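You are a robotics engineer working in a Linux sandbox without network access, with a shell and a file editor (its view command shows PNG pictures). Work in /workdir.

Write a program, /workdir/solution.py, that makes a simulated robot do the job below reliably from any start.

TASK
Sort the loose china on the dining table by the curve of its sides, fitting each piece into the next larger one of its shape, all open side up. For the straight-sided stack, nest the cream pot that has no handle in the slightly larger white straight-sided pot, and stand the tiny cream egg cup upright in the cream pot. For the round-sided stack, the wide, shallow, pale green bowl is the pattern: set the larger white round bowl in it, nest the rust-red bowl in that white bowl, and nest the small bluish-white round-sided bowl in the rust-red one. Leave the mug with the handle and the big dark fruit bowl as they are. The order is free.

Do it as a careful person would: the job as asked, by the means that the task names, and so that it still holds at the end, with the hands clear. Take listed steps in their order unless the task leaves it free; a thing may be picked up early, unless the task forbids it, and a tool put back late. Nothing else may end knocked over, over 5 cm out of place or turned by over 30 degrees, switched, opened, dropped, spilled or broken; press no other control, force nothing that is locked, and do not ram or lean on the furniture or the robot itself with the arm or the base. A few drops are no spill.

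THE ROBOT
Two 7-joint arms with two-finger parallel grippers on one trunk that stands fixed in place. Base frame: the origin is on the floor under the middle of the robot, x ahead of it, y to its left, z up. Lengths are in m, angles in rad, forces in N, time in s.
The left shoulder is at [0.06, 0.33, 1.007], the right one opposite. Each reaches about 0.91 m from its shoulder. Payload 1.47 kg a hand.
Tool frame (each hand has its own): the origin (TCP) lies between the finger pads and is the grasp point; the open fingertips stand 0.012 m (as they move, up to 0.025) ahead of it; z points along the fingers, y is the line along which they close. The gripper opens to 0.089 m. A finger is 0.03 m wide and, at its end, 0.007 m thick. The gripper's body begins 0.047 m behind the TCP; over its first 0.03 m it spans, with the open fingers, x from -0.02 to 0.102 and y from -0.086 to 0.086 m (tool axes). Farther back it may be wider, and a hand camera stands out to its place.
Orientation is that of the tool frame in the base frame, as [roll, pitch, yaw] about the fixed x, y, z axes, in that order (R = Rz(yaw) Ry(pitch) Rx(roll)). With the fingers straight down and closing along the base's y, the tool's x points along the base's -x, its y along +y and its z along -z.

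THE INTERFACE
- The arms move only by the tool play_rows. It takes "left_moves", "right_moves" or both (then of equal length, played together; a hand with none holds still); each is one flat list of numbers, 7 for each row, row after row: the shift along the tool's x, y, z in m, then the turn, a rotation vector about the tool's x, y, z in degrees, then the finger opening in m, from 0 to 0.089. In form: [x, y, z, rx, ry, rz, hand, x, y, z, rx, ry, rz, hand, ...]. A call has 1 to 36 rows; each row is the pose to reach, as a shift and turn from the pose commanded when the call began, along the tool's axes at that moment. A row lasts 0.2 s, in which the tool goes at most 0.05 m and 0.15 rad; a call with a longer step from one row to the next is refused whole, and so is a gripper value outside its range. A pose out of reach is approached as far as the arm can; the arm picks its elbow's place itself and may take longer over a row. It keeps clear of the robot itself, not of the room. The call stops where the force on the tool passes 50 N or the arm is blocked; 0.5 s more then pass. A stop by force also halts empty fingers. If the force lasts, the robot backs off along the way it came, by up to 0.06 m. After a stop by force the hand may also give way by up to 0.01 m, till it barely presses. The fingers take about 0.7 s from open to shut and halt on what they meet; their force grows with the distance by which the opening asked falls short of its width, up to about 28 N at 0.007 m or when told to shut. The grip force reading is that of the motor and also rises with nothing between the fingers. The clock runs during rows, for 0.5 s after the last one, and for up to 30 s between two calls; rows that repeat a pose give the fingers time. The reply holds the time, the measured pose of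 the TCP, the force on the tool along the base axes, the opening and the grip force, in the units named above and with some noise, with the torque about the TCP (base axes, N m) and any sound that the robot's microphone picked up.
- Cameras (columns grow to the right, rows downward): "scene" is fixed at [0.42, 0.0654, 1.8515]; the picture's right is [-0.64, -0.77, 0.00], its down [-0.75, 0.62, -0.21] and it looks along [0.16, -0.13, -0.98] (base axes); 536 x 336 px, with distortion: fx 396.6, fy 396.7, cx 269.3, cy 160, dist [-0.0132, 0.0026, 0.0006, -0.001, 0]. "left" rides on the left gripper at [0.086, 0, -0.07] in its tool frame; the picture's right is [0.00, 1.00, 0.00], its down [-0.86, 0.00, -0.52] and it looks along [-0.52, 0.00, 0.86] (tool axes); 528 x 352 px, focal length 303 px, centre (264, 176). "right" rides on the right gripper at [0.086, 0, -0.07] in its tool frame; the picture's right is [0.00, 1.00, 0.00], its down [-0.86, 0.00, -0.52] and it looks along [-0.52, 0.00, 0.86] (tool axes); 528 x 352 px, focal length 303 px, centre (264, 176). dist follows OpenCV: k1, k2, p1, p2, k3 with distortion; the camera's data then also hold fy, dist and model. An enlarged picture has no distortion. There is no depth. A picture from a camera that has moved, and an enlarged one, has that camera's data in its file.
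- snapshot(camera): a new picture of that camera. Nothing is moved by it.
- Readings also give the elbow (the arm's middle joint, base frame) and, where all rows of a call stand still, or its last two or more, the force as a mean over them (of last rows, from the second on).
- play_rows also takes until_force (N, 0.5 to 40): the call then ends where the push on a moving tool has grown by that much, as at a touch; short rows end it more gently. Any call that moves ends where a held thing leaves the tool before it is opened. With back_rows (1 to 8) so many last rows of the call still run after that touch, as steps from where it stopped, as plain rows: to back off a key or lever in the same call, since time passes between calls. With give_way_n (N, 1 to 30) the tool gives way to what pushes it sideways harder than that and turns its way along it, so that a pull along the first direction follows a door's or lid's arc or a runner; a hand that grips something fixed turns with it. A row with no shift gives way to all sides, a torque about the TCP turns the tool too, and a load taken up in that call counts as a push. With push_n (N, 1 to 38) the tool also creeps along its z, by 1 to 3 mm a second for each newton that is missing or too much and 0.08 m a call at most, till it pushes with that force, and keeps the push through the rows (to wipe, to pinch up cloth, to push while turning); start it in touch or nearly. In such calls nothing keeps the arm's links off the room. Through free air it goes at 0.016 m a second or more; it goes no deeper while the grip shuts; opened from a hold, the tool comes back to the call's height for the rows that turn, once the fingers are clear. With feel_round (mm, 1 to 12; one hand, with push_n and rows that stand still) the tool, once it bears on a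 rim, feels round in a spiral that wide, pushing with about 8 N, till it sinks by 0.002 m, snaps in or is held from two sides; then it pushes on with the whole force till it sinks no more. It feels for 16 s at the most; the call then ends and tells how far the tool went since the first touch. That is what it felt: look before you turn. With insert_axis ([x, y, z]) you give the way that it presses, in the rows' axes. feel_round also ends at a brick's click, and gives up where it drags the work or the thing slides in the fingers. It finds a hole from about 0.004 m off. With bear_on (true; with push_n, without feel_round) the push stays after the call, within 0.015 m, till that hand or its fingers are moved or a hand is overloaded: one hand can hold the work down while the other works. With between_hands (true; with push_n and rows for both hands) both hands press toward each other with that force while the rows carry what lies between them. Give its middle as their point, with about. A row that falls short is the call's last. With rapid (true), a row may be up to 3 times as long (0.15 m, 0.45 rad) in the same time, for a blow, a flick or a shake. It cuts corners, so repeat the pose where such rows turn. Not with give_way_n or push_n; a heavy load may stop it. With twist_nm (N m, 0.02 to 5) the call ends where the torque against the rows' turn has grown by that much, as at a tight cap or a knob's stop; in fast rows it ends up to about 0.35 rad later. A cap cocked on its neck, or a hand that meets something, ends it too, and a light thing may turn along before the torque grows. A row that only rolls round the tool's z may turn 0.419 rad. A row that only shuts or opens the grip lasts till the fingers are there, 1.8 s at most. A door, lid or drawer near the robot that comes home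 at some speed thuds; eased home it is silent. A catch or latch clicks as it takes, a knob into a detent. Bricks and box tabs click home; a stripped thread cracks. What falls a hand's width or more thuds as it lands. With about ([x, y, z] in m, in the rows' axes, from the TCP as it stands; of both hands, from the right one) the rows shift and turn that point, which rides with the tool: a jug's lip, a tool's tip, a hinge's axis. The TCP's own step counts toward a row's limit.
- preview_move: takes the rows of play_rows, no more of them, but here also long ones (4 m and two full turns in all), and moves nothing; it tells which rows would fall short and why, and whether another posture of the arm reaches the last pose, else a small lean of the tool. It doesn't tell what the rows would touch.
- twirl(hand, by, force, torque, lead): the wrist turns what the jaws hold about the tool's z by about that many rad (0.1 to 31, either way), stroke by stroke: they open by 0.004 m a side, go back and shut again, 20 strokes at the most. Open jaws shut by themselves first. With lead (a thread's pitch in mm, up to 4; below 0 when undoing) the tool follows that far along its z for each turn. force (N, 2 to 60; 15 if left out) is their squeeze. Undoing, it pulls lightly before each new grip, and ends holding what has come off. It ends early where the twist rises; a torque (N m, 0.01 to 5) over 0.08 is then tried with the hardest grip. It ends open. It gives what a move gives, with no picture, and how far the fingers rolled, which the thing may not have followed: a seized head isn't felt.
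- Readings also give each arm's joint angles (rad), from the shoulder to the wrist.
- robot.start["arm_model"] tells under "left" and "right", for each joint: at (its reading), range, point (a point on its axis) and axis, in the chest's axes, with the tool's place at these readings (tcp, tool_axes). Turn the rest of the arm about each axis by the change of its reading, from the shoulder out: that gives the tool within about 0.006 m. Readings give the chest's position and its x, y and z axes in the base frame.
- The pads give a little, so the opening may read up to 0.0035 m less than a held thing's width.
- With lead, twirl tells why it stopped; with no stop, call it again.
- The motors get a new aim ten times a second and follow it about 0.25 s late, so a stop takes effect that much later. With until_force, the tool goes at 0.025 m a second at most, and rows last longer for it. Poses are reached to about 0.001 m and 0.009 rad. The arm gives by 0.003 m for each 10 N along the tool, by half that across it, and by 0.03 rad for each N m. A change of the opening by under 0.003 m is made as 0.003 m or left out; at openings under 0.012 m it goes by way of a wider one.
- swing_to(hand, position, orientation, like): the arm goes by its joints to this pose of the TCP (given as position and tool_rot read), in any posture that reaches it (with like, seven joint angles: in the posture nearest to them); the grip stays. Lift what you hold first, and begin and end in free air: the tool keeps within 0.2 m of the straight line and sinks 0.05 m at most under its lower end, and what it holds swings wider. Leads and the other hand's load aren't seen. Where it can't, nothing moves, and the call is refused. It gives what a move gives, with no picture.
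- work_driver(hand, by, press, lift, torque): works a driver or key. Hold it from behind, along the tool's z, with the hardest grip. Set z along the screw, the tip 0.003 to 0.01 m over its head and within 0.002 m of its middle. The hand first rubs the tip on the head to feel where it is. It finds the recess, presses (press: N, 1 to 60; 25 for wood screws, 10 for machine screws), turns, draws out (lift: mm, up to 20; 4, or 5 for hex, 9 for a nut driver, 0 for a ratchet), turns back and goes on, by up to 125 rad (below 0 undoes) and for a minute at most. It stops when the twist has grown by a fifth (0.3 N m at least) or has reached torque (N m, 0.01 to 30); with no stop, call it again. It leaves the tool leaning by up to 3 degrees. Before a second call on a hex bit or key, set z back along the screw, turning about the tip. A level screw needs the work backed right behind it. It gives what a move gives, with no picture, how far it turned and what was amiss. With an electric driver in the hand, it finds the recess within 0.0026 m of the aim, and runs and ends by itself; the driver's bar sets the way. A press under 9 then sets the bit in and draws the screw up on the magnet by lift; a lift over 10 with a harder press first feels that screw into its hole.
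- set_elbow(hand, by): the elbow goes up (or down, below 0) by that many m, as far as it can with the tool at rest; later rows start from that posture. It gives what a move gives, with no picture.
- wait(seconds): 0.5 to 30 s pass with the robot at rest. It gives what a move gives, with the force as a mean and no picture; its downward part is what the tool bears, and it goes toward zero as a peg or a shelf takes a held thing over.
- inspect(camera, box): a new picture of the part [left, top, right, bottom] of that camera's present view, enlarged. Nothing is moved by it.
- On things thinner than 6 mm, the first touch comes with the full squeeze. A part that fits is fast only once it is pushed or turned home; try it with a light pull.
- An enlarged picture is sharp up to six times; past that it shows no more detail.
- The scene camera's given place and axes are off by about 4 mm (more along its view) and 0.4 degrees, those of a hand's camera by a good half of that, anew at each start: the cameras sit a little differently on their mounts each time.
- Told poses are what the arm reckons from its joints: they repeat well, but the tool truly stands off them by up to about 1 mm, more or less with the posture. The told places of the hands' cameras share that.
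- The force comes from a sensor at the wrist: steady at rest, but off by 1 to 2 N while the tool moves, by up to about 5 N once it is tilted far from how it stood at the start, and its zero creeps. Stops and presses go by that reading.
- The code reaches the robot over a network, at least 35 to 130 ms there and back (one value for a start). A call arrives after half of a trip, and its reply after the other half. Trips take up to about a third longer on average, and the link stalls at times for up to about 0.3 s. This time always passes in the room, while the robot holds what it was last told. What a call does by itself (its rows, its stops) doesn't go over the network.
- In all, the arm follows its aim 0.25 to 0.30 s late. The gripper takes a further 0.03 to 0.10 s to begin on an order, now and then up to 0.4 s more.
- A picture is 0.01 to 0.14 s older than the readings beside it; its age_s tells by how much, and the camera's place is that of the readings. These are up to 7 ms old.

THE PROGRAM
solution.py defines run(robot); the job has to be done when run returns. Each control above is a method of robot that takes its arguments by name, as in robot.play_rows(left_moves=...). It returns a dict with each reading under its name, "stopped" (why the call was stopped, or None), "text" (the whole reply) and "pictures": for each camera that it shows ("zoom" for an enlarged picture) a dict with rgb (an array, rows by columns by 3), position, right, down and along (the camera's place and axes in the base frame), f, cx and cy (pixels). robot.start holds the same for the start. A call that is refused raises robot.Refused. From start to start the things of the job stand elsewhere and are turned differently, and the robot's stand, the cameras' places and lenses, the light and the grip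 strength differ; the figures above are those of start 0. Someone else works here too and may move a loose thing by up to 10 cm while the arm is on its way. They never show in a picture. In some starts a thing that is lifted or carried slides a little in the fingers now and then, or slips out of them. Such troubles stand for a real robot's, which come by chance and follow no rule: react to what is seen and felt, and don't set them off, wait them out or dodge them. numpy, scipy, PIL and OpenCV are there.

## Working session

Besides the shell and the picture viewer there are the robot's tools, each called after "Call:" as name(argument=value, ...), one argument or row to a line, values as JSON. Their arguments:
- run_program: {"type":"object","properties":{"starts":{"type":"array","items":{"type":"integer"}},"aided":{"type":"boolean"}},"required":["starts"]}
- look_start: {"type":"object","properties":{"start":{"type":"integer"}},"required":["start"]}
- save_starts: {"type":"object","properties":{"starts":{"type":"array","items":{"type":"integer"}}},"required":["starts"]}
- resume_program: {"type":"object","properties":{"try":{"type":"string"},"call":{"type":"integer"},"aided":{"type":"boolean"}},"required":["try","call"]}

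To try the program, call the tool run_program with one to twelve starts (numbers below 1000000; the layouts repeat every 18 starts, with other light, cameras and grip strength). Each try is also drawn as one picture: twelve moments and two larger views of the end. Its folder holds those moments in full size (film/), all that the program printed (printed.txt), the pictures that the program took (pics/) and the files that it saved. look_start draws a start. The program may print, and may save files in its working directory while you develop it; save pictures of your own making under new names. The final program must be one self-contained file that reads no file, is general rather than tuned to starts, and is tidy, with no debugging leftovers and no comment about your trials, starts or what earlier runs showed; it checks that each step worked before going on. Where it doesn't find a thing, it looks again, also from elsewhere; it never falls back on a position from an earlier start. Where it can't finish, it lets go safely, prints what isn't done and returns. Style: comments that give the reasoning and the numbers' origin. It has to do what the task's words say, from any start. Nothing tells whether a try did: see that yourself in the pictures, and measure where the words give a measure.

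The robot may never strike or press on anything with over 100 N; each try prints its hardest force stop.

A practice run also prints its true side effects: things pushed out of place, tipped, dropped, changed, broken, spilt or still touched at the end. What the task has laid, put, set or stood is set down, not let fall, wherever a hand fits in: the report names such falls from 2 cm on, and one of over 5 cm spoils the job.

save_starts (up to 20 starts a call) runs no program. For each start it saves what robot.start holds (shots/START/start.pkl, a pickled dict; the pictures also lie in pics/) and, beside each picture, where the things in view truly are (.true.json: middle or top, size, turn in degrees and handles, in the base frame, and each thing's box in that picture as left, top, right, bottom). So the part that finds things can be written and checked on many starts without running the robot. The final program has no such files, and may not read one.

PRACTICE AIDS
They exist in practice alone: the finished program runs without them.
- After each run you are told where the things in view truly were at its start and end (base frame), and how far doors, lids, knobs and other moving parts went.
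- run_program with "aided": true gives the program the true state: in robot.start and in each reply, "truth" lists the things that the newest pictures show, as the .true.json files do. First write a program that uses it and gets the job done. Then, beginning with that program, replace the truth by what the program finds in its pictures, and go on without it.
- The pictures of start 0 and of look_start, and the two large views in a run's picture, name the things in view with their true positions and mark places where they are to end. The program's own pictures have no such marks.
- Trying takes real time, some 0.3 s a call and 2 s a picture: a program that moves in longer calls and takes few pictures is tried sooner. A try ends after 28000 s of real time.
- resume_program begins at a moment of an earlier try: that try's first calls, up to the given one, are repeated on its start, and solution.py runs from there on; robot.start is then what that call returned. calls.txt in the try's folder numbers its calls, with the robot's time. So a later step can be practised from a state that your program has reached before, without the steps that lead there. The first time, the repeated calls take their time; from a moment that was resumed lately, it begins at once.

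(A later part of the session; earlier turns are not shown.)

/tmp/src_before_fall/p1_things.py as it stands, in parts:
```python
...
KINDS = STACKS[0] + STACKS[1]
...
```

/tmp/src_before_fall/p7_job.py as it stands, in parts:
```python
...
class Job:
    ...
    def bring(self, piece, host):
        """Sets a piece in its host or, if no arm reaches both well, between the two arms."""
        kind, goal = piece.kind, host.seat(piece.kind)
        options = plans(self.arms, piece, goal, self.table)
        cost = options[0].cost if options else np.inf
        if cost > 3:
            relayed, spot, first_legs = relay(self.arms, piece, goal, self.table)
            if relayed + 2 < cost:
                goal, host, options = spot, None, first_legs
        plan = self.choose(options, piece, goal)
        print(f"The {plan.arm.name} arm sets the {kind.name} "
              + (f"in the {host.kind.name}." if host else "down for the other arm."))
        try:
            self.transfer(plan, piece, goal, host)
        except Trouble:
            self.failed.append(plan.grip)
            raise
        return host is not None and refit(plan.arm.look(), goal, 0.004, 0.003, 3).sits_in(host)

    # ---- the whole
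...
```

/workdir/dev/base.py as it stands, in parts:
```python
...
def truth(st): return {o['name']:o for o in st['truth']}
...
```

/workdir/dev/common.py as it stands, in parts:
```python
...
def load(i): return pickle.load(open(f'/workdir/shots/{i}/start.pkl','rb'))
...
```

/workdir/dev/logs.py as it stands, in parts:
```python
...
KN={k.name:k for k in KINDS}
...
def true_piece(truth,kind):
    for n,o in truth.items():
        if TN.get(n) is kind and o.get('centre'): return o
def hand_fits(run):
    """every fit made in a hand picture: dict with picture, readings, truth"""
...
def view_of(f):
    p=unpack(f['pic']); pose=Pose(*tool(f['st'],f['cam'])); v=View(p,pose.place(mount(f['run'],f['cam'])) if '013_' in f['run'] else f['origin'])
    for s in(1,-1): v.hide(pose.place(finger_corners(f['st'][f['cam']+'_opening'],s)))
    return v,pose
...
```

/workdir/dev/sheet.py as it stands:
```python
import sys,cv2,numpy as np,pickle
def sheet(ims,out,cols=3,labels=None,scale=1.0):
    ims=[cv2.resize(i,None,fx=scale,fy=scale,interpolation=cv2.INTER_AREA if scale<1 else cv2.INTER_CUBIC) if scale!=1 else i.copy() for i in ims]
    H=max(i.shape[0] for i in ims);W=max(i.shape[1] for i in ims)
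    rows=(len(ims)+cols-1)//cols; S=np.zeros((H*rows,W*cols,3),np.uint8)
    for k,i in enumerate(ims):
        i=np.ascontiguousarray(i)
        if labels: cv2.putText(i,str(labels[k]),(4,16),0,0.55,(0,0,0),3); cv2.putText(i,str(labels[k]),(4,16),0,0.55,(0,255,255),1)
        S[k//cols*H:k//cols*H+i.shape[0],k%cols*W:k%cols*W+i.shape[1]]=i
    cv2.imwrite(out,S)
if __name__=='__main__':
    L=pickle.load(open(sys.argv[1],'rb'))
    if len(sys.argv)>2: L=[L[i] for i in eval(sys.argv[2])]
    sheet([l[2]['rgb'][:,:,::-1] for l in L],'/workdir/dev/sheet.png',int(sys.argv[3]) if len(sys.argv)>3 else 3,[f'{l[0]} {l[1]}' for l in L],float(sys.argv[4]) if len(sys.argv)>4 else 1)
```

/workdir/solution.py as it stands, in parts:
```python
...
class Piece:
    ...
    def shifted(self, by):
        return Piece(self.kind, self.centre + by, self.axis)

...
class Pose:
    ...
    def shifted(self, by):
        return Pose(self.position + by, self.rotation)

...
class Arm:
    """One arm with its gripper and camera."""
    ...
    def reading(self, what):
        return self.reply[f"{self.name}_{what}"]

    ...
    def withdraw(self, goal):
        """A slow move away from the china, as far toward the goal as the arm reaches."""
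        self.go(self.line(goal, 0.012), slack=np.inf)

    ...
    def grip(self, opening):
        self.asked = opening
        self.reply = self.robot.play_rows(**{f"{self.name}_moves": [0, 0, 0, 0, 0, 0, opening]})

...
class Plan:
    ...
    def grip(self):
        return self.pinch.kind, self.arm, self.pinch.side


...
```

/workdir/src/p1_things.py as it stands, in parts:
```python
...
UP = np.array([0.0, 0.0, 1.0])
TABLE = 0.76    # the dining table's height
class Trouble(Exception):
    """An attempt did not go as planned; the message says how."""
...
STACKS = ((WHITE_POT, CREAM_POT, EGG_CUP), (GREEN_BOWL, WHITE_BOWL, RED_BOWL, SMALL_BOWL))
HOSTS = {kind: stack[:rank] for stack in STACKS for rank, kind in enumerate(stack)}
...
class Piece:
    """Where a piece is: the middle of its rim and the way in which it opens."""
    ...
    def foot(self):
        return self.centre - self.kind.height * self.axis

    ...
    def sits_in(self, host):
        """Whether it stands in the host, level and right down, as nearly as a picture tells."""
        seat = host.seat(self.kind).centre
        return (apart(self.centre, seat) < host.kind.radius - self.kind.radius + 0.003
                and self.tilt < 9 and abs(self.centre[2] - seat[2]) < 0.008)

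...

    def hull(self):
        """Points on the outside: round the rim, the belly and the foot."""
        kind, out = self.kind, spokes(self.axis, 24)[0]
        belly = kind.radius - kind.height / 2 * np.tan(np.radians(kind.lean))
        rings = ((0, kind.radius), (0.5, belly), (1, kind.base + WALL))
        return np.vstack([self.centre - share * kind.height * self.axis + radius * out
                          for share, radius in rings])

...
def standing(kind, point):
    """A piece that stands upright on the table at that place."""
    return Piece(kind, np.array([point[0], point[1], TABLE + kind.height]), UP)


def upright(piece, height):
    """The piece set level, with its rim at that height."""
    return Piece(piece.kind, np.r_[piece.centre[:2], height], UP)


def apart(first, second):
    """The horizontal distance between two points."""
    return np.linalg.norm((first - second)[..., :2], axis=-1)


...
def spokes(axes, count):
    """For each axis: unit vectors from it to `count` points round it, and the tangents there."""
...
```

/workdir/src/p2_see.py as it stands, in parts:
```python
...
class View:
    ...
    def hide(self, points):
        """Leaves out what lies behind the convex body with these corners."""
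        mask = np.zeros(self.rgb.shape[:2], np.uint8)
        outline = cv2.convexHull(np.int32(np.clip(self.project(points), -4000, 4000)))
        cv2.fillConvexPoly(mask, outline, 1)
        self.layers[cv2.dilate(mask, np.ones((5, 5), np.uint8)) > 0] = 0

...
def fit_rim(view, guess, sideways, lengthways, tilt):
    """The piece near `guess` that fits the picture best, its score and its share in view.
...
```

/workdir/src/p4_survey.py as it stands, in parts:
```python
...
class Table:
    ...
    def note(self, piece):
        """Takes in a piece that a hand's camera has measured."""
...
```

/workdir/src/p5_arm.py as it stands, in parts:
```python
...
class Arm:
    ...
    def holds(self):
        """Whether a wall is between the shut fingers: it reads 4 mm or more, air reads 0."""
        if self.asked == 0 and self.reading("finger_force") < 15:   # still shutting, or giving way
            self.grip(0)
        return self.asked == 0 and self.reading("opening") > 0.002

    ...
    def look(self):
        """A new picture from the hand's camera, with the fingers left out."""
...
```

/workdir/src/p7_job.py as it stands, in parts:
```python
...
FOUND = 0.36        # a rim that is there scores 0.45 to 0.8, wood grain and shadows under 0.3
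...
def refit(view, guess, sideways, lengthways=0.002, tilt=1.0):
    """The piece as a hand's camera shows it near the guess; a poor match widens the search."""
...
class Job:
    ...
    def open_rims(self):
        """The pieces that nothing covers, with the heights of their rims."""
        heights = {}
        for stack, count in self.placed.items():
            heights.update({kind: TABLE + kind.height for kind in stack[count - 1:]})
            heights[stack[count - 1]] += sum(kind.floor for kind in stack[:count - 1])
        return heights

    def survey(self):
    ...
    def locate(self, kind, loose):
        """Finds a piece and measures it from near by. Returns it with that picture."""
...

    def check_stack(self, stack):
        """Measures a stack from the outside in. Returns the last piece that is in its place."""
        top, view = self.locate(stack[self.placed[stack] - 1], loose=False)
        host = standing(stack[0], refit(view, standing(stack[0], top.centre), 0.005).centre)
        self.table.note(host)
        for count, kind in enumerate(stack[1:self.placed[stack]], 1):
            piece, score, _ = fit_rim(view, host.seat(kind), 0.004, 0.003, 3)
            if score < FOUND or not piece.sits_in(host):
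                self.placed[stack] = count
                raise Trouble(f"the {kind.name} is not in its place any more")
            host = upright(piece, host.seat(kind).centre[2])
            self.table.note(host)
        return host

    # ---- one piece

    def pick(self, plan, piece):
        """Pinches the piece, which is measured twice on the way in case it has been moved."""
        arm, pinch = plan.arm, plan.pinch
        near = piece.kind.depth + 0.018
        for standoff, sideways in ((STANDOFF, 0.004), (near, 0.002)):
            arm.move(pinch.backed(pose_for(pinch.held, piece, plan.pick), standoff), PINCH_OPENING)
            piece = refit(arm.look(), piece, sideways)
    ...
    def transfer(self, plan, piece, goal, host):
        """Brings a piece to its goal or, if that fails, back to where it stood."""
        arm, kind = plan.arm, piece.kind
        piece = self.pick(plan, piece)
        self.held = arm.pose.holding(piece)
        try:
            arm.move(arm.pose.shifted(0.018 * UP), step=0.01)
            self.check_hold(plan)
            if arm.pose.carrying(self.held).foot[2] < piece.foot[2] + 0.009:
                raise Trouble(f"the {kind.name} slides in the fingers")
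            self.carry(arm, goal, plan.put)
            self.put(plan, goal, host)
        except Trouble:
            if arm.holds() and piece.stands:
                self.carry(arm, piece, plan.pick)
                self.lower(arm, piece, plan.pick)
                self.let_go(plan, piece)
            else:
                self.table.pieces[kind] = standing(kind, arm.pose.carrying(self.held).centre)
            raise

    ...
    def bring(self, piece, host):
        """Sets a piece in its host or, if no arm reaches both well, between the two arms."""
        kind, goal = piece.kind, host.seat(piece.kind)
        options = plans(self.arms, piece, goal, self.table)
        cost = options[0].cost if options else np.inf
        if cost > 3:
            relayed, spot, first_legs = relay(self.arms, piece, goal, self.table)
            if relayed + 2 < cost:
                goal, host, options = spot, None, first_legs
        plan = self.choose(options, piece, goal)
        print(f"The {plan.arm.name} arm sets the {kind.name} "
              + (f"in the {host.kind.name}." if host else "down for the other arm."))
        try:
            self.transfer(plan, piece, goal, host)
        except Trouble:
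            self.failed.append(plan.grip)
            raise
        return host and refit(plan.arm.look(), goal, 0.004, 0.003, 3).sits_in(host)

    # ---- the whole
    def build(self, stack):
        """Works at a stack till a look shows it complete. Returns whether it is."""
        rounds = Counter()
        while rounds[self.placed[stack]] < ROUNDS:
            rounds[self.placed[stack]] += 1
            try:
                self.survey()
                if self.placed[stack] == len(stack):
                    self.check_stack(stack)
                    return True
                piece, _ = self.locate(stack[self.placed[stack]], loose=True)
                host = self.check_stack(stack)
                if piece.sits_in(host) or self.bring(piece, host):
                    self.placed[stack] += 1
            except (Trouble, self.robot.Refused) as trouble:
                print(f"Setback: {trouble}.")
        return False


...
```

```bash
cd /workdir/dev; cat common.py logs.py summ.py; ls ../runs | tail -40 | tr '\n' ' '
```

```text
import sys,os,pickle,json,glob,time; sys.path.insert(0,'/workdir/dev')
from sheet import sheet
exec(''.join(open(f).read() for f in sorted(glob.glob('/workdir/src/p*.py'))))
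KINDS=STACKS[0]+STACKS[1]
TN={'egg cup':EGG_CUP,'sugar pot':CREAM_POT,'sugar basin':WHITE_POT,'dessert dish':SMALL_BOWL,'soup bowl':RED_BOWL,'cereal bowl':WHITE_BOWL,'pasta bowl':GREEN_BOWL}
STARTS=sorted(int(x) for x in os.listdir('/workdir/shots'))
def load(i): return pickle.load(open(f'/workdir/shots/{i}/start.pkl','rb'))
def true_start(i):
    T={}
    for c in ('scene','left','right'):
        for o in json.load(open(f'/workdir/shots/{i}/pics/000_{c}.true.json'))['things']:
            n={'sugar basin1':'sugar basin','pasta bowl4':'pasta bowl'}.get(o['name'],o['name'])
            if n in TN: T[TN[n]]=Piece(TN[n],np.array([*(o.get('centre') or o['top'])[:2],0.76+TN[n].height]),UP)
    return T
def tool(st,h): return np.array(st[h+'_position']),Rotation.from_euler('xyz',st[h+'_tool_rot']).as_matrix()
np.set_printoptions(suppress=True,linewidth=200,legacy='1.25')
from common import *
KN={k.name:k for k in KINDS}
def unpack(p): return {**p,'rgb':cv2.imdecode(p['rgb'],1)[:,:,::-1]}
def true_piece(truth,kind):
    for n,o in truth.items():
        if TN.get(n) is kind and o.get('centre'): return o
def hand_fits(run):
    """every fit made in a hand picture: dict with picture, readings, truth"""
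    L=pickle.load(open(run+'/log.pkl','rb')); st={}; out=[]; pic=None; k=0
    for l in L:
        if l['call']=='search': continue
        if l['call']=='fit':
            if l['origin'][2]<1.5: out.append({**l,'pic':pic,'cam':cam,'st':dict(st),'run':run,'second':k>0}); k+=1
        else:
            st.update({a:b for a,b in l['rep'].items() if a!='pictures'})
            if l['call']=='snapshot': cam=l['args']['camera']; pic=l['rep']['pictures'][cam]; k=0
    return out
def view_of(f):
    p=unpack(f['pic']); pose=Pose(*tool(f['st'],f['cam'])); v=View(p,pose.place(mount(f['run'],f['cam'])) if '013_' in f['run'] else f['origin'])
    for s in(1,-1): v.hide(pose.place(finger_corners(f['st'][f['cam']+'_opening'],s)))
    return v,pose
def draw(img,v,piece,col,sc=1):
    o=spokes(piece.axis,60)[0]
    for p in v.project(piece.centre+piece.kind.radius*o-BEVEL*piece.axis): cv2.circle(img,tuple(np.int32((p+.5)*sc)),1,col,-1)

_M={}
def mount(run,h):
    if (run,h) not in _M:
        s=load(int(run.split('start')[1])); _M[run,h]=camera_mount(s['pictures'][h],*tool(s,h),s[h+'_opening'])
    return _M[run,h]
from logs import *
import re
for run in sorted(glob.glob('/workdir/runs/'+sys.argv[1]+'*')):
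    if not os.path.exists(run+'/log.pkl'): continue
    L=pickle.load(open(run+'/log.pkl','rb')); truth={}; kind=None; out=[]; tg=0; held=False; mins=[]
    for l in L:
        if l['call']=='search': continue
        if l['call']=='fit':
            if l['origin'][2]<1.5:
                if not held: kind=KN[l['kind']]
                if l['score']<0.47: mins.append(f"#{l['n']}{l['kind'][:3]}{l['score']:.2f}")
            continue
        before=dict(truth); r=l['rep']
        for o in r.get('truth') or []: truth[o['name']]=o
        if l['call']!='play_rows': continue
        h='left' if 'left_moves' in l['args'] else 'right'; m=l['args'][h+'_moves']
        a,b=true_piece(before,kind) if kind else None,true_piece(truth,kind) if kind else None
        if m==[0]*7: held=True; tg=r['t']; out.append(f"| {kind.name[:3]} {h[0]}"); continue
        if held and m[-1]>0:
            held=False
            if a and b: out.append(f"fall{(a['foot_top_z'][0]-b['foot_top_z'][0])*1e3:.0f}"+(f" tilt{a['tilt']}>{b['tilt']}" if max(a['tilt'],b['tilt'])>3 else ''))
        elif held and r[h+'_opening']<0.002:
            held=False; out.append(f"SLIP#{l['n']} +{r['t']-tg:.1f}s tcpz {r[h+'_position'][2]:.3f} -> tilt {b and b['tilt']} {b and b['foot_top_z']}")
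        elif held and b and b['tilt']>6: out.append(f"slid#{l['n']}+{r['t']-tg:.1f}s:{b['tilt']}")
    print(run.split('/')[-1],' '.join(out))
    print('    end tilts',[true_piece(truth,k)['tilt'] for k in KINDS if true_piece(truth,k)],'low',' '.join(mins))
    for s in open(run+'/printed.txt'):
        if re.match(r'Setback|Looking|Not done|Traceback|     SEARCH|  DROP ',s): print('    ',s.strip()[:170])
010_start0 011_start0 012_start0 013_start1 013_start10 013_start12 013_start2 013_start4 013_start5 014_start6 015_start11 015_start13 015_start6 015_start7 015_start8 015_start9 016_start14 016_start15 016_start16 016_start17 017_start0 017_start14 017_start15 017_start16 017_start17 017_start19 017_start24 017_start3 018_start20 018_start21 018_start22 018_start23 018_start25 018_start26 018_start27 018_start28 018_start29 018_start30 018_start31 018_start32 
```

```bash
cd /workdir/dev; cat > t_drag.py <<'E'
from logs import *
for run in sorted(sum([glob.glob('/workdir/runs/'+a+'*') for a in sys.argv[1:]],[])):
    if not os.path.exists(run+'/log.pkl'): continue
    L=pickle.load(open(run+'/log.pkl','rb')); truth={}; kind=None; held=False; out=[]; stage=0
    for l in L:
        if l['call']=='search': continue
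        if l['call']=='fit':
            if l['origin'][2]<1.5 and not held and stage==0: kind=KN[l['kind']]
            continue
        before=dict(truth); r=l['rep']
        for o in r.get('truth') or []: truth[o['name']]=o
        if l['call']!='play_rows': continue
        h='left' if 'left_moves' in l['args'] else 'right'; m=l['args'][h+'_moves']
        if m==[0]*7: held=True; continue
        if held and m[-1]>0: held=False; stage=1; F=r[h+'_force']; t0=before; t1=dict(truth); continue
        if stage==1:
            stage=0
            def d(a,b,k):
                a,b=true_piece(a,k),true_piece(b,k)
                return np.hypot(*(np.array(a['centre'])-b['centre'])[:2])*1e3 if a and b else -1
            host=HOSTS[kind][-1]
            out.append(f"{kind.name[:3]} F{np.linalg.norm(F):.1f} {d(t0,t1,kind):.0f}/{d(t1,truth,kind):.0f} h{d(t0,t1,host):.0f}/{d(t1,truth,host):.0f}")
    def off(a,b):
        a,b=true_piece(truth,a),true_piece(truth,b); return round(np.hypot(*(np.array(a['centre'])-b['centre'])[:2])*1e3) if a and b else -1
    print(run[-7:],' | '.join(out),'END',[off(s[i],s[i+1]) for s in STACKS for i in range(len(s)-1)])
E
python3 t_drag.py 015 017 018
```

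```text
start11 cre F2.1 4/1 h4/1 | egg F0.4 4/0 h4/1 | whi F0.5 0/0 h0/0 | rus F2.9 1/0 h1/0 | sma F0.7 0/0 h0/0 | sma F2.6 4/2 h3/3 END [1, 4, 8, 2, 7]
start13 cre F3.0 1/0 h0/0 | egg F0.7 3/1 h4/1 | whi F0.5 0/0 h0/0 | rus F1.2 1/0 h0/0 | sma F0.4 0/0 h0/0 | sma F2.7 4/10 h4/4 END [2, 4, 7, 1, 1]
_start6 cre F0.4 0/0 h0/0 | cre F2.2 4/0 h0/0 | egg F0.8 3/0 h3/1 | whi F0.3 3/0 h0/0 | whi F0.2 0/0 h0/0 | rus F2.8 4/4 h4/3 | sma F0.5 0/0 h0/0 | sma F2.2 4/4 h3/4 END [4, 5, 12, 3, 6]
_start7 cre F2.6 3/2 h4/2 | egg F0.5 3/0 h3/1 | whi F0.2 1/0 h0/0 | rus F2.3 4/18 h4/13 | sma F0.6 0/0 h0/0 | sma F3.8 3/1 h4/1 END [2, 4, 19, 2, 6]
_start8 cre F1.8 3/2 h4/1 | egg F2.2 4/1 h4/1 | whi F0.2 0/0 h0/0 | rus F2.4 2/0 h0/0 | sma F3.1 4/11 h4/4 END [4, 4, 9, 1, 1]
_start9 cre F2.3 4/1 h4/1 | egg F0.6 4/0 h4/0 | whi F0.3 1/0 h0/0 | rus F2.5 0/0 h0/0 | sma F0.9 0/0 h0/0 | sma F2.7 4/10 h4/4 END [3, 3, 9, 1, 1]
_start0 cre F2.3 3/2 h4/2 | egg F0.5 0/0 h0/0 | egg F0.5 5/0 h0/0 | egg F0.5 0/0 h0/0 | egg F0.5 4/0 h4/0 | whi F0.8 0/0 h0/0 | rus F1.2 2/0 h1/0 | sma F0.6 0/0 h0/0 | sma F2.4 3/5 h3/2 END [2, 3, 8, 2, 4]
start14 cre F2.6 2/0 h0/0 | egg F1.1 5/1 h4/1 | whi F0.1 0/0 h0/0 | rus F2.6 1/0 h1/0 | sma F0.5 1/0 h0/0 | sma F3.0 3/4 h4/4 END [4, 3, 8, 2, 6]
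start15 cre F2.1 2/1 h2/1 | egg F1.2 4/0 h4/0 | whi F1.7 0/0 h0/0 | rus F0.2 1/0 h0/0 | sma F0.9 0/0 h0/0 | sma F2.1 5/11 h4/5 END [4, 6, 11, 1, 1]
start16 cre F2.2 3/1 h3/1 | egg F0.8 2/1 h4/0 | whi F0.8 0/0 h0/0 | rus F2.4 3/0 h3/0 | sma F0.4 1/0 h0/0 | sma F2.5 5/7 h4/4 END [3, 4, 10, 4, 3]
start17 cre F2.8 3/2 h4/2 | egg F1.4 4/1 h4/1 | whi F1.4 1/0 h0/0 | rus F2.9 0/0 h0/1 | sma F1.0 0/0 h0/0 | sma F0.8 3/4 h0/0 | sma F3.7 4/4 h4/3 END [1, 4, 1, 3, 6]
start19 cre F2.3 1/2 h4/1 | egg F0.5 2/1 h3/1 | whi F0.8 0/0 h0/0 | rus F1.6 1/0 h1/0 | sma F2.8 5/2 h5/2 END [3, 5, 11, 2, 7]
start24 cre F2.1 4/1 h5/1 | egg F0.2 4/0 h4/0 | whi F0.3 1/0 h0/0 | rus F2.6 2/0 h0/0 | sma F0.6 0/0 h0/0 | sma F0.4 0/0 h0/0 | sma F2.7 3/11 h3/4 END [1, 4, 11, 1, 2]
_start3 cre F2.3 3/1 h2/2 | egg F1.6 4/0 h4/1 | whi F0.4 1/0 h0/0 | rus F2.3 4/10 h3/7 | sma F0.8 0/0 h0/0 | sma F1.5 5/4 h3/2 END [4, 5, 20, 2, 3]
start20 cre F1.8 1/2 h3/1 | egg F0.6 3/0 h4/0 | whi F0.7 0/0 h0/0 | rus F2.0 1/0 h0/0 | sma F0.6 0/0 h0/0 | sma F2.3 4/11 h4/5 END [1, 6, 11, 1, 3]
start21 cre F3.1 2/2 h3/2 | egg F1.4 2/1 h2/1 | whi F0.5 0/0 h0/0 | rus F1.0 1/0 h0/0 | sma F0.8 0/0 h0/0 | sma F2.3 4/9 h3/3 END [4, 9, 9, 1, 1]
start22 cre F2.3 4/0 h1/0 | egg F0.1 0/0 h0/0 | egg F1.3 3/2 h4/1 | whi F0.4 1/0 h0/0 | rus F2.3 5/5 h4/2 | sma F0.6 0/0 h0/0 | sma F3.1 4/13 h4/4 END [4, 3, 16, 1, 4]
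start23 cre F0.2 1/0 h0/0 | cre F1.9 4/0 h0/0 | egg F1.4 4/1 h4/1 | whi F0.3 0/0 h0/0 | rus F2.1 2/0 h1/0 | sma F0.5 0/0 h0/0 | sma F2.6 5/4 h4/4 END [4, 3, 9, 2, 7]
start25 cre F2.2 4/2 h4/1 | egg F1.7 3/1 h3/0 | whi F0.5 1/0 h0/0 | rus F1.9 1/0 h0/0 | sma F0.5 1/0 h0/0 | sma F0.3 0/0 h0/0 | sma F2.8 4/3 h3/3 END [4, 4, 9, 2, 7]
start26 cre F2.1 3/2 h4/2 | egg F2.1 4/1 h5/1 | whi F0.7 0/0 h0/0 | rus F0.4 1/0 h0/0 | sma F2.4 4/3 h4/3 END [4, 4, 8, 1, 6]
start27 cre F2.6 4/2 h4/2 | egg F0.5 3/1 h3/1 | whi F0.6 0/0 h0/0 | rus F0.5 0/0 h0/0 | sma F0.4 0/0 h0/0 | sma F3.2 3/7 h3/3 END [4, 4, 6, 2, 4]
start28 cre F1.6 1/1 h1/2 | egg F0.3 4/0 h5/0 | whi F1.3 0/0 h0/0 | rus F1.6 0/0 h0/0 | rus F2.2 0/0 h0/0 | sma F0.5 0/0 h0/0 | sma F2.8 4/3 h4/3 END [0, 4, 9, 2, 6]
start29 cre F2.2 3/2 h3/3 | egg F0.4 2/0 h4/0 | whi F0.3 0/0 h0/0 | rus F2.8 3/18 h3/15 | sma F0.7 0/0 h0/0 | sma F3.7 4/20 h4/12 | rus F0.5 2/0 h0/0 END [3, 9, 20, 2, 6]
start30 cre F2.5 3/2 h4/3 | egg F0.4 3/1 h4/1 | whi F0.6 0/0 h0/0 | rus F0.6 0/0 h0/0 | sma F0.7 1/0 h0/0 | sma F2.9 5/3 h4/3 END [1, 4, 5, 3, 7]
start31 cre F2.8 2/0 h0/0 | egg F0.2 3/0 h3/1 | whi F0.2 0/0 h0/0 | rus F1.8 4/1 h3/1 | sma F0.5 0/0 h0/0 | sma F2.8 4/4 h4/4 END [3, 5, 11, 3, 7]
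start32 cre F2.5 4/3 h4/3 | egg F0.5 0/0 h0/0 | egg F0.8 0/0 h0/0 | egg F1.8 3/1 h5/1 | whi F1.3 0/0 h0/0 | rus F2.6 1/0 h0/0 | sma F0.9 0/0 h0/0 | sma F3.3 4/12 h5/4 END [4, 4, 9, 1, 2]
```

```bash
cd /workdir; ls runs/018_start29; sed -n '150,160p;228,233p' runs/018_start29/calls.txt | cut -c1-200
cat > dev/exp1.py <<'E'

def run(robot):
    np.set_printoptions(suppress=True,legacy='1.25')
    arm=Arm.__new__(Arm); arm.robot=robot; arm.name='left'; arm.reply=robot.start; arm.asked=0
    def show(tag):
        r=arm.reply
        print(tag,r['left_position'],r['left_force'],r['left_opening'],[(o['name'][:4],o['centre'],o['tilt']) for o in r.get('truth') or [] if o['name'] in('soup bowl','cereal bowl')])
    show('start')
    arm.grip(arm.reading('opening')+0.009); show('open')
    p=arm.pose
    for d in (0.002,0.004,0.006,0.009,0.012,0.016,0.02,0.03,0.05):
        arm.withdraw(p.shifted(-d*p.rotation[:,2])); show(d)
E
cat src/p*.py dev/exp1.py > solution.py
```

```text
calls.txt
film
film.png
log.pkl
pics
printed.txt
solution.py
150 209.2 s play_rows
151 210.2 s play_rows
152 210.2 s snapshot
153 214.5 s play_rows
154 214.6 s snapshot
155 215.7 s play_rows
156 220.2 s play_rows
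157 221.2 s play_rows
158 223.4 s play_rows
159 223.4 s snapshot
160 226.5 s swing_to
228 331.7 s snapshot
229 332.9 s play_rows
230 337.7 s play_rows
231 338.7 s play_rows
232 340.9 s play_rows
233 340.9 s snapshot
```

Call:
resume_program(
  try="018_start29",
  call=156,
  aided=true,
)

```text
start 29: the program ran to its end; ended at 229 s after 10 calls; force stops 0; side effects: none; picture: runs/019_start29/film.png
truly, at the start (base frame, m): sugar pot middle [0.647, 0.037, 0.788], turned -173.0 degrees; sugar basin1 top [0.781, -0.007, 0.765], turned -155.0 degrees; egg cup middle [0.542, 0.145, 0.784], turned 148.0 degrees; counter sugar top [0.647, 0.037, 0.765], turned -173.0 degrees; cereal bowl middle [0.63, -0.13, 0.788], turned 90.0 degrees; pasta bowl4 top [0.81, 0.21, 0.767], turned 90.0 degrees; soup bowl middle [0.61, 0.31, 0.791], turned 90.0 degrees; cereal bowl4 top [0.63, -0.13, 0.767], turned 90.0 degrees; dessert dish middle [0.79, -0.14, 0.783], turned 88.0 degrees; soup bowl3 top [0.61, 0.31, 0.767], turned 90.0 degrees
truly, at the end (base frame, m): sugar pot middle [0.778, -0.002, 0.793], turned -137.0 degrees; sugar basin1 top [0.776, -0.004, 0.765], turned -156.0 degrees; egg cup middle [0.783, -0.009, 0.794], turned 178.0 degrees; counter sugar top [0.778, -0.002, 0.77], turned -137.0 degrees; cereal bowl middle [0.799, 0.209, 0.795], turned 179.0 degrees; pasta bowl4 top [0.81, 0.21, 0.767], turned 90.0 degrees; soup bowl middle [0.799, 0.208, 0.805], turned 14.0 degrees; cereal bowl4 top [0.799, 0.209, 0.774], turned 179.0 degrees; dessert dish middle [0.79, -0.14, 0.783], turned 88.0 degrees; soup bowl3 top [0.799, 0.208, 0.781], turned 14.0 degrees; pasta bowl middle [0.81, 0.21, 0.783], turned 90.0 degrees;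 sugar basin middle [0.776, -0.004, 0.79], turned -156.0 degrees; left dining table drawer middle [0.825, 0.408, 0.644], slid to 0.0 (shut 0.0, open 0.605); fruit bowl middle [1.05, 0.1, 0.791], turned 90.0 degrees; orange middle [1.059, 0.086, 0.8]; apple middle [0.992, 0.43, 0.791], turned 90.0 degrees
truly, parts that move: right dining table drawer slides from 0 (shut) to 605 (open) mm: 0 at the start, 0 to 0 on the way, 0 at the end; left dining table drawer slides from 0 (shut) to 605 (open) mm: 0 at the start, 0 to 0 on the way, 0 at the end
start [0.7434, 0.1979, 0.8465] [-0.3, -0.3, -1.5] 0.0072 [('cere', [0.809, 0.21, 0.796], 2), ('soup', [0.811, 0.21, 0.809], 0)]
open [0.7438, 0.1976, 0.8487] [0.7, 0.6, 2.6] 0.0167 [('cere', [0.806, 0.21, 0.795], 0), ('soup', [0.808, 0.21, 0.808], 2)]
0.002 [0.7429, 0.1976, 0.8484] [1.9, -0.6, 0.3] 0.0167 [('cere', [0.805, 0.21, 0.795], 0), ('soup', [0.807, 0.21, 0.807], 2)]
0.004 [0.7426, 0.1973, 0.8514] [1.3, -0.4, -2.1] 0.0167 [('cere', [0.803, 0.209, 0.796], 1), ('soup', [0.805, 0.209, 0.808], 3)]
0.006 [0.7417, 0.1973, 0.8552] [-0.2, -0.5, -1.5] 0.0167 [('cere', [0.8, 0.209, 0.797], 3), ('soup', [0.803, 0.209, 0.809], 5)]
0.009 [0.7414, 0.1969, 0.8577] [-0.8, -0.6, -1.0] 0.0173 [('cere', [0.801, 0.209, 0.797], 4), ('soup', [0.803, 0.209, 0.808], 7)]
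0.012 [0.7401, 0.1973, 0.8606] [-0.7, -0.9, -0.3] 0.0173 [('cere', [0.801, 0.209, 0.797], 3), ('soup', [0.802, 0.209, 0.808], 7)]
0.016 [0.7394, 0.1961, 0.8638] [-1.1, -0.5, -0.9] 0.0173 [('cere', [0.801, 0.209, 0.796], 2), ('soup', [0.801, 0.209, 0.809], 7)]
0.02 [0.738, 0.1974, 0.8677] [-0.8, -0.6, -0.7] 0.0173 [('cere', [0.801, 0.209, 0.796], 2), ('soup', [0.8, 0.209, 0.809], 8)]
0.03 [0.7348, 0.1961, 0.8774] [0.3, -0.5, -0.1] 0.0167 [('cere', [0.799, 0.209, 0.795], 0), ('soup', [0.799, 0.208, 0.805], 0)]
0.05 [0.7294, 0.1951, 0.8965] [0.4, -0.5, 0.0] 0.0167 [('cere', [0.799, 0.209, 0.795], 0), ('soup', [0.799, 0.208, 0.805], 0)]
```

```bash
cd /workdir; python3 - <<'E'
import json
for o in json.load(open('shots/0/pics/000_scene.true.json'))['things']: print(o)
E
```

```text
{'name': 'sugar pot', 'centre': [0.532, 0.029, 0.788], 'size': [0.08, 0.076, 0.055], 'yaw': -95.0, 'tilt': 0, 'foot_top_z': [0.76, 0.815], 'box': [239, 187, 269, 217]}
{'name': 'sugar basin1', 'top': [0.748, -0.105, 0.765], 'size': [0.061, 0.061], 'yaw': 8.0}
{'name': 'egg cup', 'centre': [0.53, -0.059, 0.784], 'size': [0.048, 0.046, 0.048], 'yaw': 4.0, 'tilt': 0, 'foot_top_z': [0.76, 0.808], 'box': [271, 172, 289, 191]}
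{'name': 'counter sugar', 'top': [0.532, 0.029, 0.765], 'size': [0.048, 0.048], 'yaw': -95.0}
{'name': 'cereal bowl', 'centre': [0.589, -0.204, 0.788], 'size': [0.15, 0.146, 0.056], 'yaw': 11.0, 'tilt': 0, 'foot_top_z': [0.76, 0.816], 'box': [280, 104, 334, 157]}
{'name': 'pasta bowl4', 'top': [0.81, 0.11, 0.767], 'size': [0.095, 0.095], 'yaw': 90.0}
{'name': 'soup bowl', 'centre': [0.597, 0.2, 0.791], 'size': [0.14, 0.136, 0.061], 'yaw': 77.0, 'tilt': 0, 'foot_top_z': [0.76, 0.821], 'box': [160, 197, 214, 252]}
{'name': 'cereal bowl4', 'top': [0.589, -0.204, 0.767], 'size': [0.061, 0.061], 'yaw': 11.0}
{'name': 'dessert dish', 'centre': [0.834, -0.292, 0.783], 'size': [0.11, 0.107, 0.046], 'yaw': 1.0, 'tilt': 0, 'foot_top_z': [0.76, 0.806], 'box': [256, 33, 293, 69]}
{'name': 'soup bowl3', 'top': [0.597, 0.2, 0.767], 'size': [0.055, 0.055], 'yaw': 77.0}
```

```bash
cd /workdir; cp -r src /tmp/src_018; python3 - <<'E'
import re
def sub(f,a,b):
    s=open(f).read(); assert s.count(a)==1,(f,a,s.count(a)); open(f,'w').write(s.replace(a,b))
sub('src/p1_things.py','''def upright(piece, height):''','''def nested(kind, point):
    """A piece that stands at that place in all the larger ones of its stack."""
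    return standing(kind, point).shifted(sum(host.floor for host in HOSTS[kind]) * UP)


def upright(piece, height):''')
sub('src/p7_job.py','''        heights = {}
        for stack, count in self.placed.items():
            heights.update({kind: TABLE + kind.height for kind in stack[count - 1:]})
            heights[stack[count - 1]] += sum(kind.floor for kind in stack[:count - 1])
        return heights
''','''        pieces = []
        for stack, count in self.placed.items():
            pieces += [nested(stack[count - 1], UP)] + [standing(kind, UP) for kind in stack[count:]]
        return {piece.kind: piece.centre[2] for piece in pieces}
''')
s=open('src/p7_job.py').read()
a=s.index('    def check_stack'); b=s.index('    # ---- one piece')
s=s[:a]+'''    def check_stack(self, stack):
        """Measures a stack from its top piece outward. Returns that piece."""
        top, view = self.locate(stack[self.placed[stack] - 1], loose=False)
        piece = top
        for kind in reversed(HOSTS[top.kind]):
            view.hide(piece.rim())
            play = kind.radius - piece.kind.radius
            host, score, _ = fit_rim(view, nested(kind, piece.centre), 0.001 + play / 2, 0.001, 0.5)
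            if score < FOUND or not piece.sits_in(nested(kind, host.centre)):
                self.placed[stack] -= 1
                raise Trouble(f"the {piece.kind.name} is not in its place")
            piece = nested(kind, host.centre)
            self.table.note(piece)
        return nested(top.kind, top.centre)

'''+s[b:]
open('src/p7_job.py','w').write(s)
sub('src/p1_things.py','''    def hull(self):
        """Points on the outside: round the rim, the belly and the foot."""''','''    def rim(self):
        return self.centre + self.kind.radius * spokes(self.axis, 24)[0]

    def hull(self):
        """Points on the outside: round the rim, the belly and the foot."""''')
E
cd dev; cat > t_stack.py <<'E'
from logs import *
from multiprocessing import Pool
def job(run):
    out=[]; F=hand_fits(run)
    for f in F:
        if f['second'] or f['st'][f['cam']+'_opening']<0.08: continue
        kind=KN[f['kind']]
        if not HOSTS[kind]: continue
        T={k:true_piece(f['truth'],k) for k in KINDS}
        chain=HOSTS[kind]+(kind,)
        if any(T[k] is None for k in chain): continue
        if any(np.hypot(*(np.array(T[a]['centre'])-T[b]['centre'])[:2])>0.03 for a,b in zip(chain,chain[1:])): continue
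        v,pose=view_of(f)
        for k in KINDS:
            if k not in chain and T[k]: v.hide(Piece(k,np.array(T[k]['centre'])+UP*k.height/2,UP).hull())
        rng=np.random.default_rng(f['n'])
        piece,score,_=fit_rim(v,nested(kind,np.array(T[kind]['centre'])+rng.normal(0,.004,3)),0.01,0.002,1)
        err=lambda p: np.hypot(*(p.centre-T[p.kind]['centre'])[:2])*1e3
        row=[(kind.name[:7],'top',score,err(piece),(piece.centre[2]-nested(kind,UP).centre[2])*1e3,piece.tilt,True)]
        for k in reversed(HOSTS[kind]):
            v.hide(piece.rim() if sys.argv[1]=='rim' else piece.hull())
            host,score,seen=fit_rim(v,nested(k,piece.centre),0.001+(k.radius-piece.kind.radius)/2,0.001,0.5)
            ok=piece.sits_in(nested(k,host.centre)) and score>FOUND
            row.append((k.name[:7],'host',score,err(host),(apart(piece.centre,host.centre)-k.radius+piece.kind.radius)*1e3,seen,ok)); piece=nested(k,host.centre)
        out.append((run[-11:],f['n'],row))
    return out
runs=[r for a in('015','017','018') for r in sorted(glob.glob('/workdir/runs/'+a+'*')) if os.path.exists(r+'/log.pkl')]
with Pool(4) as p: R=sum(p.map(job,runs),[])
from collections import defaultdict
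D=defaultdict(list)
for run,n,row in R:
    for r in row: D[r[:2]].append(r[2:6])
    if not all(r[-1] for r in row) or max(r[3] for r in row)>5: print(run,n,[(r[0],*np.round(r[2:6],2),r[-1]) for r in row])
for k,v in D.items(): print(k,len(v),'min',np.round(np.min(v,0),2),'med',np.round(np.median(v,0),2),'max',np.round(np.max(v,0),2))
E
nproc; time OMP_NUM_THREADS=1 python3 t_stack.py rim
```

```text
2
('cream p', 'top') 37 min [0.73 0.14 1.25 0.02] med [0.77 0.9  2.39 0.28] max [0.79 2.16 3.14 0.61]
('white p', 'host') 92 min [ 0.66  0.03 -9.29  1.  ] med [ 0.7   0.91 -6.36  1.  ] max [ 0.74  2.85 -4.85  1.  ]
('egg cup', 'top') 55 min [0.74 0.05 0.91 0.07] med [0.78 1.05 1.47 0.26] max [0.8  2.65 2.32 0.58]
('cream p', 'host') 55 min [  0.71   0.17 -13.6    1.  ] med [  0.76   0.96 -11.98   1.  ] max [ 0.79  3.02 -6.15  1.  ]
('white b', 'top') 36 min [ 0.71  0.03 -1.43  0.09] med [0.81 1.33 2.09 0.44] max [0.82 3.7  3.23 0.98]
('pale gr', 'host') 132 min [  0.49   0.07 -29.82   0.63] med [  0.58   1.08 -26.98   0.91] max [ 0.67  3.31 -8.63  1.  ]
('rust-re', 'top') 65 min [ 0.61  0.17 -1.    0.2 ] med [0.74 1.78 1.67 0.86] max [0.81 4.48 4.19 1.66]
('white b', 'host') 96 min [ 0.54  0.14 -4.75  0.29] med [ 0.67  1.46 -2.91  0.39] max [ 0.81  4.21 -0.43  0.48]
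('small b', 'top') 31 min [0.77 0.33 1.15 0.14] med [0.8  1.49 1.62 0.37] max [0.82 2.2  2.91 0.64]
('rust-re', 'host') 31 min [  0.63   0.29 -14.21   1.  ] med [ 0.71  1.64 -9.63  1.  ] max [ 0.77  3.71 -7.8   1.  ]
real	1m10.376s
user	2m14.321s
sys	0m0.935s
```

```bash
cd /workdir; python3 - <<'E'
def sub(f,a,b):
    s=open(f).read(); assert s.count(a)==1,(f,a,s.count(a)); open(f,'w').write(s.replace(a,b))
sub('src/p7_job.py','''        return host and refit(plan.arm.look(), goal, 0.004, 0.003, 3).sits_in(host)
''','''        return host is not None
''')
sub('src/p7_job.py','''        """Sets a piece in its host or, if no arm reaches both well, between the two arms."""
''','''        """Sets a piece in its host and returns True or, if no arm reaches both well, sets it
        down between the two arms."""
''')
sub('src/p7_job.py','''        except Trouble:
            if arm.holds() and piece.stands:''','''        except (Trouble, self.robot.Refused):
            if arm.holds() and piece.stands:''')
sub('src/p7_job.py','''        """Works at a stack till a look shows it complete. Returns whether it is."""
''','''        """Works at a stack till a look shows it complete. Returns whether it is.

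        Each round checks what the last one has set in, and takes it off the count if it is amiss.
        """
''')
E
cd dev; python3 summ.py 018_start2[02]; grep -v SURVEY ../runs/018_start22/printed.txt | sed -n '30,75p' | cut -c1-200
```

```text
018_start20 | cre r fall1 | egg r fall-1 | whi l slid#99+1.1s:8 | whi l fall0 | rus l fall6 | sma r fall0 | sma l slid#209+1.0s:14 | sma l fall1
    end tilts [0, 0, 0, 0, 0, 0, 0] low #125rus0.05 #125rus0.07
     Setback: the rust-red bowl is not where it was.
     SEARCH #138 rust-red bowl at [0.625 0.103 0.82 ] moved [ 1.   1.4 -1.1] tilt 0.0 score 0.67 err [ 0.9  1.4 -1. ] true tilt 0 cpu 7
018_start22 | cre l fall12 | egg l | egg l fall0 | egg l fall0 | whi l fall0 | rus l fall7 | sma r fall0 | sma l fall0
    end tilts [0, 0, 0, 0, 0, 0, 0] low #125whi0.42
     Setback: the egg cup slipped out of the fingers.
     SEARCH #174 rust-red bowl at [0.802 0.207 0.835] moved [-1.4  1.4  9.8] tilt 1.1 score 0.69 err [ 0.5 -0.6 -0.4] true tilt 0 cpu 6
   #47 t63.7 play_ l 13r p[0.7074, 0.0542, 0.9565] F[-0.2, 0.0, 0.1] q[-0.2, 0.8, 0.9, 1.2, -0.7, 1.1, 1.9] op 0.0884 0.1 
     fit #48 cream pot at [0.737 0.033 0.823] moved [-0.9  0.8  2.5] tilt 0.4 score 0.79 seen 1.00 err [1.4 1.1 2.4] true tilt 0
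     fit #48 white pot at [0.739 0.032 0.82 ] moved [ 1.3 -0.9  0. ] tilt 0.3 score 0.68 seen 1.00 err [0.6 0.5 0. ] true tilt 0
     fit #48 cream pot at [0.737 0.033 0.823] moved [-1.4  1.   3. ] tilt 1.0 score 0.79 seen 1.00 err [1.5 1.1 2.5] true tilt 0
The left arm sets the egg cup in the cream pot.
  PLAN left side 1 slant 10 pick -6 put 16 cost 1.9
   #50 t68.2 play_ l 11r p[0.6109, 0.202, 0.9044] F[-0.1, 0.2, 0.3] q[-0.9, 0.8, 1.3, 1.9, -0.9, 1.0, 0.7] op 0.0244 0.1 | [0.612, 0.176, 0.784] tilt 0 z [0.76, 0.808] 
     fit #51 egg cup at [0.613 0.177 0.809] moved [-0.1  0.5 -0.1] tilt 0.2 score 0.68 seen 0.97 err [0.7 0.6 1.3] true tilt 0
   #52 t69.7 play_ l 2r p[0.6113, 0.1983, 0.8512] F[0.0, 0.2, 0.4] q[-0.8, 0.8, 1.2, 1.9, -0.9, 0.9, 0.7] op 0.0244 0.0 | [0.612, 0.176, 0.784] tilt 0 z [0.76, 0.808] 
     fit #53 egg cup at [0.613 0.177 0.81 ] moved [ 0.3 -0.   1.2] tilt 0.8 score 0.54 seen 0.81 err [0.6 0.8 2.5] true tilt 0
   #54 t70.8 play_ l 1r p[0.612, 0.1979, 0.8465] F[-0.3, -0.1, 0.6] q[-0.8, 0.8, 1.2, 1.9, -0.9, 0.9, 0.7] op 0.0244 0.2 | [0.612, 0.176, 0.784] tilt 0 z [0.76, 0.808] 
   #55 t72.8 play_ l 7r p[0.6109, 0.1956, 0.8207] F[-0.1, 0.0, 0.3] q[-0.8, 0.8, 1.2, 1.9, -1.0, 0.9, 0.7] op 0.0244 0.1 | [0.612, 0.176, 0.784] tilt 0 z [0.76, 0.808] 
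   #56 t73.8 play_ l 1r p[0.6109, 0.1958, 0.8208] F[-0.1, 0.3, 0.3] q[-0.8, 0.8, 1.2, 1.9, -1.0, 0.9, 0.7] op 0.0112 27.4 | [0.612, 0.176, 0.784] tilt 0 z [0.76, 0.809] 
   #57 t74.8 play_ l 2r p[0.6111, 0.1962, 0.839] F[0.0, -0.1, 0.1] q[-0.8, 0.8, 1.2, 1.9, -1.0, 0.9, 0.7] op 0.0048 2.8 | [0.616, 0.181, 0.784] tilt 0 z [0.76, 0.808] 
   #58 t75.2 play_ l 1r p[0.6111, 0.1961, 0.8387] F[0.1, -0.2, 0.1] q[-0.8, 0.8, 1.2, 1.9, -1.0, 0.9, 0.7] op 0.0 19.5 | [0.616, 0.181, 0.784] tilt 0 z [0.76, 0.808] stopped in row 1 (left hand): the 
Setback: the egg cup slipped out of the fingers.
   #59 t76.5 play_ l 1r p[0.6111, 0.196, 0.8386] F[0.0, -0.1, 0.0] q[-0.8, 0.8, 1.2, 1.9, -1.0, 0.9, 0.7] op 0.024 0.1 | [0.616, 0.181, 0.784] tilt 0 z [0.76, 0.808] 
   #60 t78.5 play_ l 7r p[0.59, 0.2008, 0.9098] F[-0.3, -0.1, 0.2] q[-1.0, 0.7, 1.4, 2.0, -0.8, 1.0, 0.7] op 0.024 0.1 | [0.616, 0.181, 0.784] tilt 0 z [0.76, 0.808] 
   #61 t80.8 swing l 0r p[0.3795, 0.5808, 1.0303] F[-0.3, 0.6, 0.2] q[-2.3, 0.9, 2.1, 2.1, -0.8, 1.6, 0.6] op 0.024 0.0 | [0.616, 0.181, 0.784] tilt 0 z [0.76, 0.808] 
   #70 t86.9 play_ l 14r p[0.6237, 0.18, 0.9463] F[0.4, 0.2, -0.1] q[-0.6, 0.8, 1.3, 1.5, -0.8, 1.4, 0.5] op 0.0889 0.1 
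     fit #71 egg cup at [0.617 0.182 0.809] moved [ 1.  -0.8  0.5] tilt 0.2 score 0.69 seen 1.00 err [0.8 0.6 1.1] true tilt 0
   #73 t90.5 play_ l 13r p[0.7083, 0.0557, 0.9565] F[0.2, 0.4, -0.1] q[-0.2, 0.9, 1.0, 1.2, -0.8, 1.1, 1.9] op 0.0889 0.1 
     fit #74 cream pot at [0.737 0.033 0.822] moved [-1.1  0.8  2.1] tilt 0.3 score 0.79 seen 1.00 err [1.1 1.  1.9] true tilt 0
     fit #74 white pot at [0.738 0.033 0.82 ] moved [ 1.3 -0.5  0.1] tilt 0.5 score 0.70 seen 1.00 err [0.1 0.9 0.1] true tilt 0
     fit #74 cream pot at [0.737 0.033 0.823] moved [-1.5  0.8  2.9] tilt 1.8 score 0.79 seen 1.00 err [1.6 1.2 2.4] true tilt 0
The left arm sets the egg cup in the cream pot.
  PLAN left side -1 slant 10 pick 15 put -54 cost 2.0
   #76 t94.2 play_ l 8r p[0.6192, 0.1545, 0.9035] F[-0.1, -0.2, -0.2] q[-0.5, 0.7, 1.1, 1.7, -0.9, 1.2, 1.1] op 0.0235 0.1 | [0.616, 0.181, 0.784] tilt 0 z [0.76, 0.808] 
     fit #77 egg cup at [0.617 0.181 0.809] moved [-0.4 -0.2  0.1] tilt 0.2 score 0.68 seen 0.94 err [0.5 0.3 1.2] true tilt 0
   #78 t95.5 play_ l 2r p[0.6195, 0.1589, 0.8523] F[-0.2, -0.1, 0.2] q[-0.5, 0.7, 1.1, 1.8, -0.9, 1.1, 1.2] op 0.0235 0.1 | [0.616, 0.181, 0.784] tilt 0 z [0.76, 0.808] 
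     fit #79 egg cup at [0.617 0.182 0.811] moved [0.2 0.3 1.3] tilt 0.4 score 0.55 seen 0.81 err [0.6 0.6 2.5] true tilt 0
   #80 t96.6 play_ l 1r p[0.6179, 0.1607, 0.8456] F[0.2, 0.1, 0.1] q[-0.5, 0.8, 1.1, 1.8, -0.9, 1.1, 1.2] op 0.0235 0.1 | [0.616, 0.181, 0.784] tilt 0 z [0.76, 0.808] 
   #81 t98.6 play_ l 7r p[0.618, 0.1622, 0.8207] F[0.2, 0.2, -0.1] q[-0.5, 0.8, 1.0, 1.8, -1.0, 1.0, 1.2] op 0.0235 0.0 | [0.616, 0.181, 0.784] tilt 0 z [0.76, 0.808] 
   #82 t99.9 play_ l 1r p[0.6181, 0.1622, 0.8208] F[0.3, -0.1, -0.1] q[-0.5, 0.8, 1.0, 1.8, -1.0, 1.0, 1.2] op 0.0103 26.7 | [0.616, 0.181, 0.784] tilt 1 z [0.76, 0.809] 
   #83 t100.9 play_ l 2r p[0.6178, 0.1627, 0.8384] F[0.0, 0.0, -0.9] q[-0.5, 0.8, 1.1, 1.8, -1.0, 1.0, 1.2] op 0.0103 26.8 | [0.615, 0.182, 0.802] tilt 1 z [0.777, 0.826] 
     fit #84 egg cup at [0.616 0.182 0.828] moved [-0.5 -0.2 -0. ] tilt 0.9 score 0.56 seen 0.60 err [0.9 0.3 2.1] true tilt 1
   #85 t104.7 play_ l 13r p[0.7211, 0.0244, 0.9003] F[0.0, 0.2, -1.0] q[-0.0, 1.1, 1.1, 0.9, -1.0, 1.3, -0.2] op 0.0103 26.9 | [0.738, 0.033, 0.864] tilt 0 z [0.839, 0.888] 
     fit #86 egg cup at [0.738 0.033 0.889] moved [-0.2  0.2 -0.8] tilt 1.0 score 0.67 seen 0.58 err [-0.5 -0.5  1.9] true tilt 0
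     fit #86 cream pot at [0.737 0.032 0.821] moved [-0.2 -1.8  0.7] tilt 0.1 score 0.73 seen 0.60 err [ 0.5 -0.2  0.2] true tilt 0
   #87 t106.0 play_ l 1r p[0.7218, 0.0245, 0.9] F[-0.1, 0.3, -0.7] q[-0.0, 1.1, 1.1, 0.9, -1.0, 1.3, -0.2] op 0.0103 27.0 | [0.739, 0.033, 0.863] tilt 1 z [0.839, 0.888] 
   #88 t110.6 play_ l 20r p[0.7225, 0.024, 0.8309] F[-0.1, -0.1, 0.3] q[-0.1, 1.2, 1.1, 1.0, -1.0, 1.2, -0.1] op 0.0103 26.5 | [0.739, 0.033, 0.794] tilt 1 z [0.77, 0.819] stopped in row 20 (left hand
   #89 t111.8 play_ l 1r p[0.7228, 0.0245, 0.831] F[0.5, 1.2, 0.1] q[-0.1, 1.2, 1.1, 1.0, -1.0, 1.2, -0.1] op 0.0196 0.1 | [0.737, 0.031, 0.794] tilt 0 z [0.77, 0.818] 
   #90 t114.0 play_ l 8r p[0.7182, 0.0209, 0.916] F[0.0, 0.2, 0.1] q[-0.0, 1.1, 1.1, 0.9, -1.0, 1.3, -0.2] op 0.0196 0.0 | [0.736, 0.029, 0.794] tilt 0 z [0.77, 0.818] 
     fit #91 egg cup at [0.737 0.029 0.82 ] moved [ 0.1 -4.5  1.6] tilt 1.4 score 0.79 seen 0.95 err [0.9 0.6 1.7] true tilt 0
   #92 t117.7 swing l 0r p[0.3791, 0.5797, 1.0307] F[-0.1, 0.3, 0.1] q[-2.3, 0.9, 2.1, 2.1, -0.7, 1.6, 0.6] op 0.0196 0.0 | [0.736, 0.029, 0.794] tilt 0 z [0.77, 0.818] 
   #100 t124.4 play_ l 18r p[0.7084, 0.0525, 0.9545] F[-0.1, -0.1, 0.2] q[-0.1, 0.8, 0.9, 1.2, -0.7, 1.1, 1.9] op 0.0889 0.1 
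```

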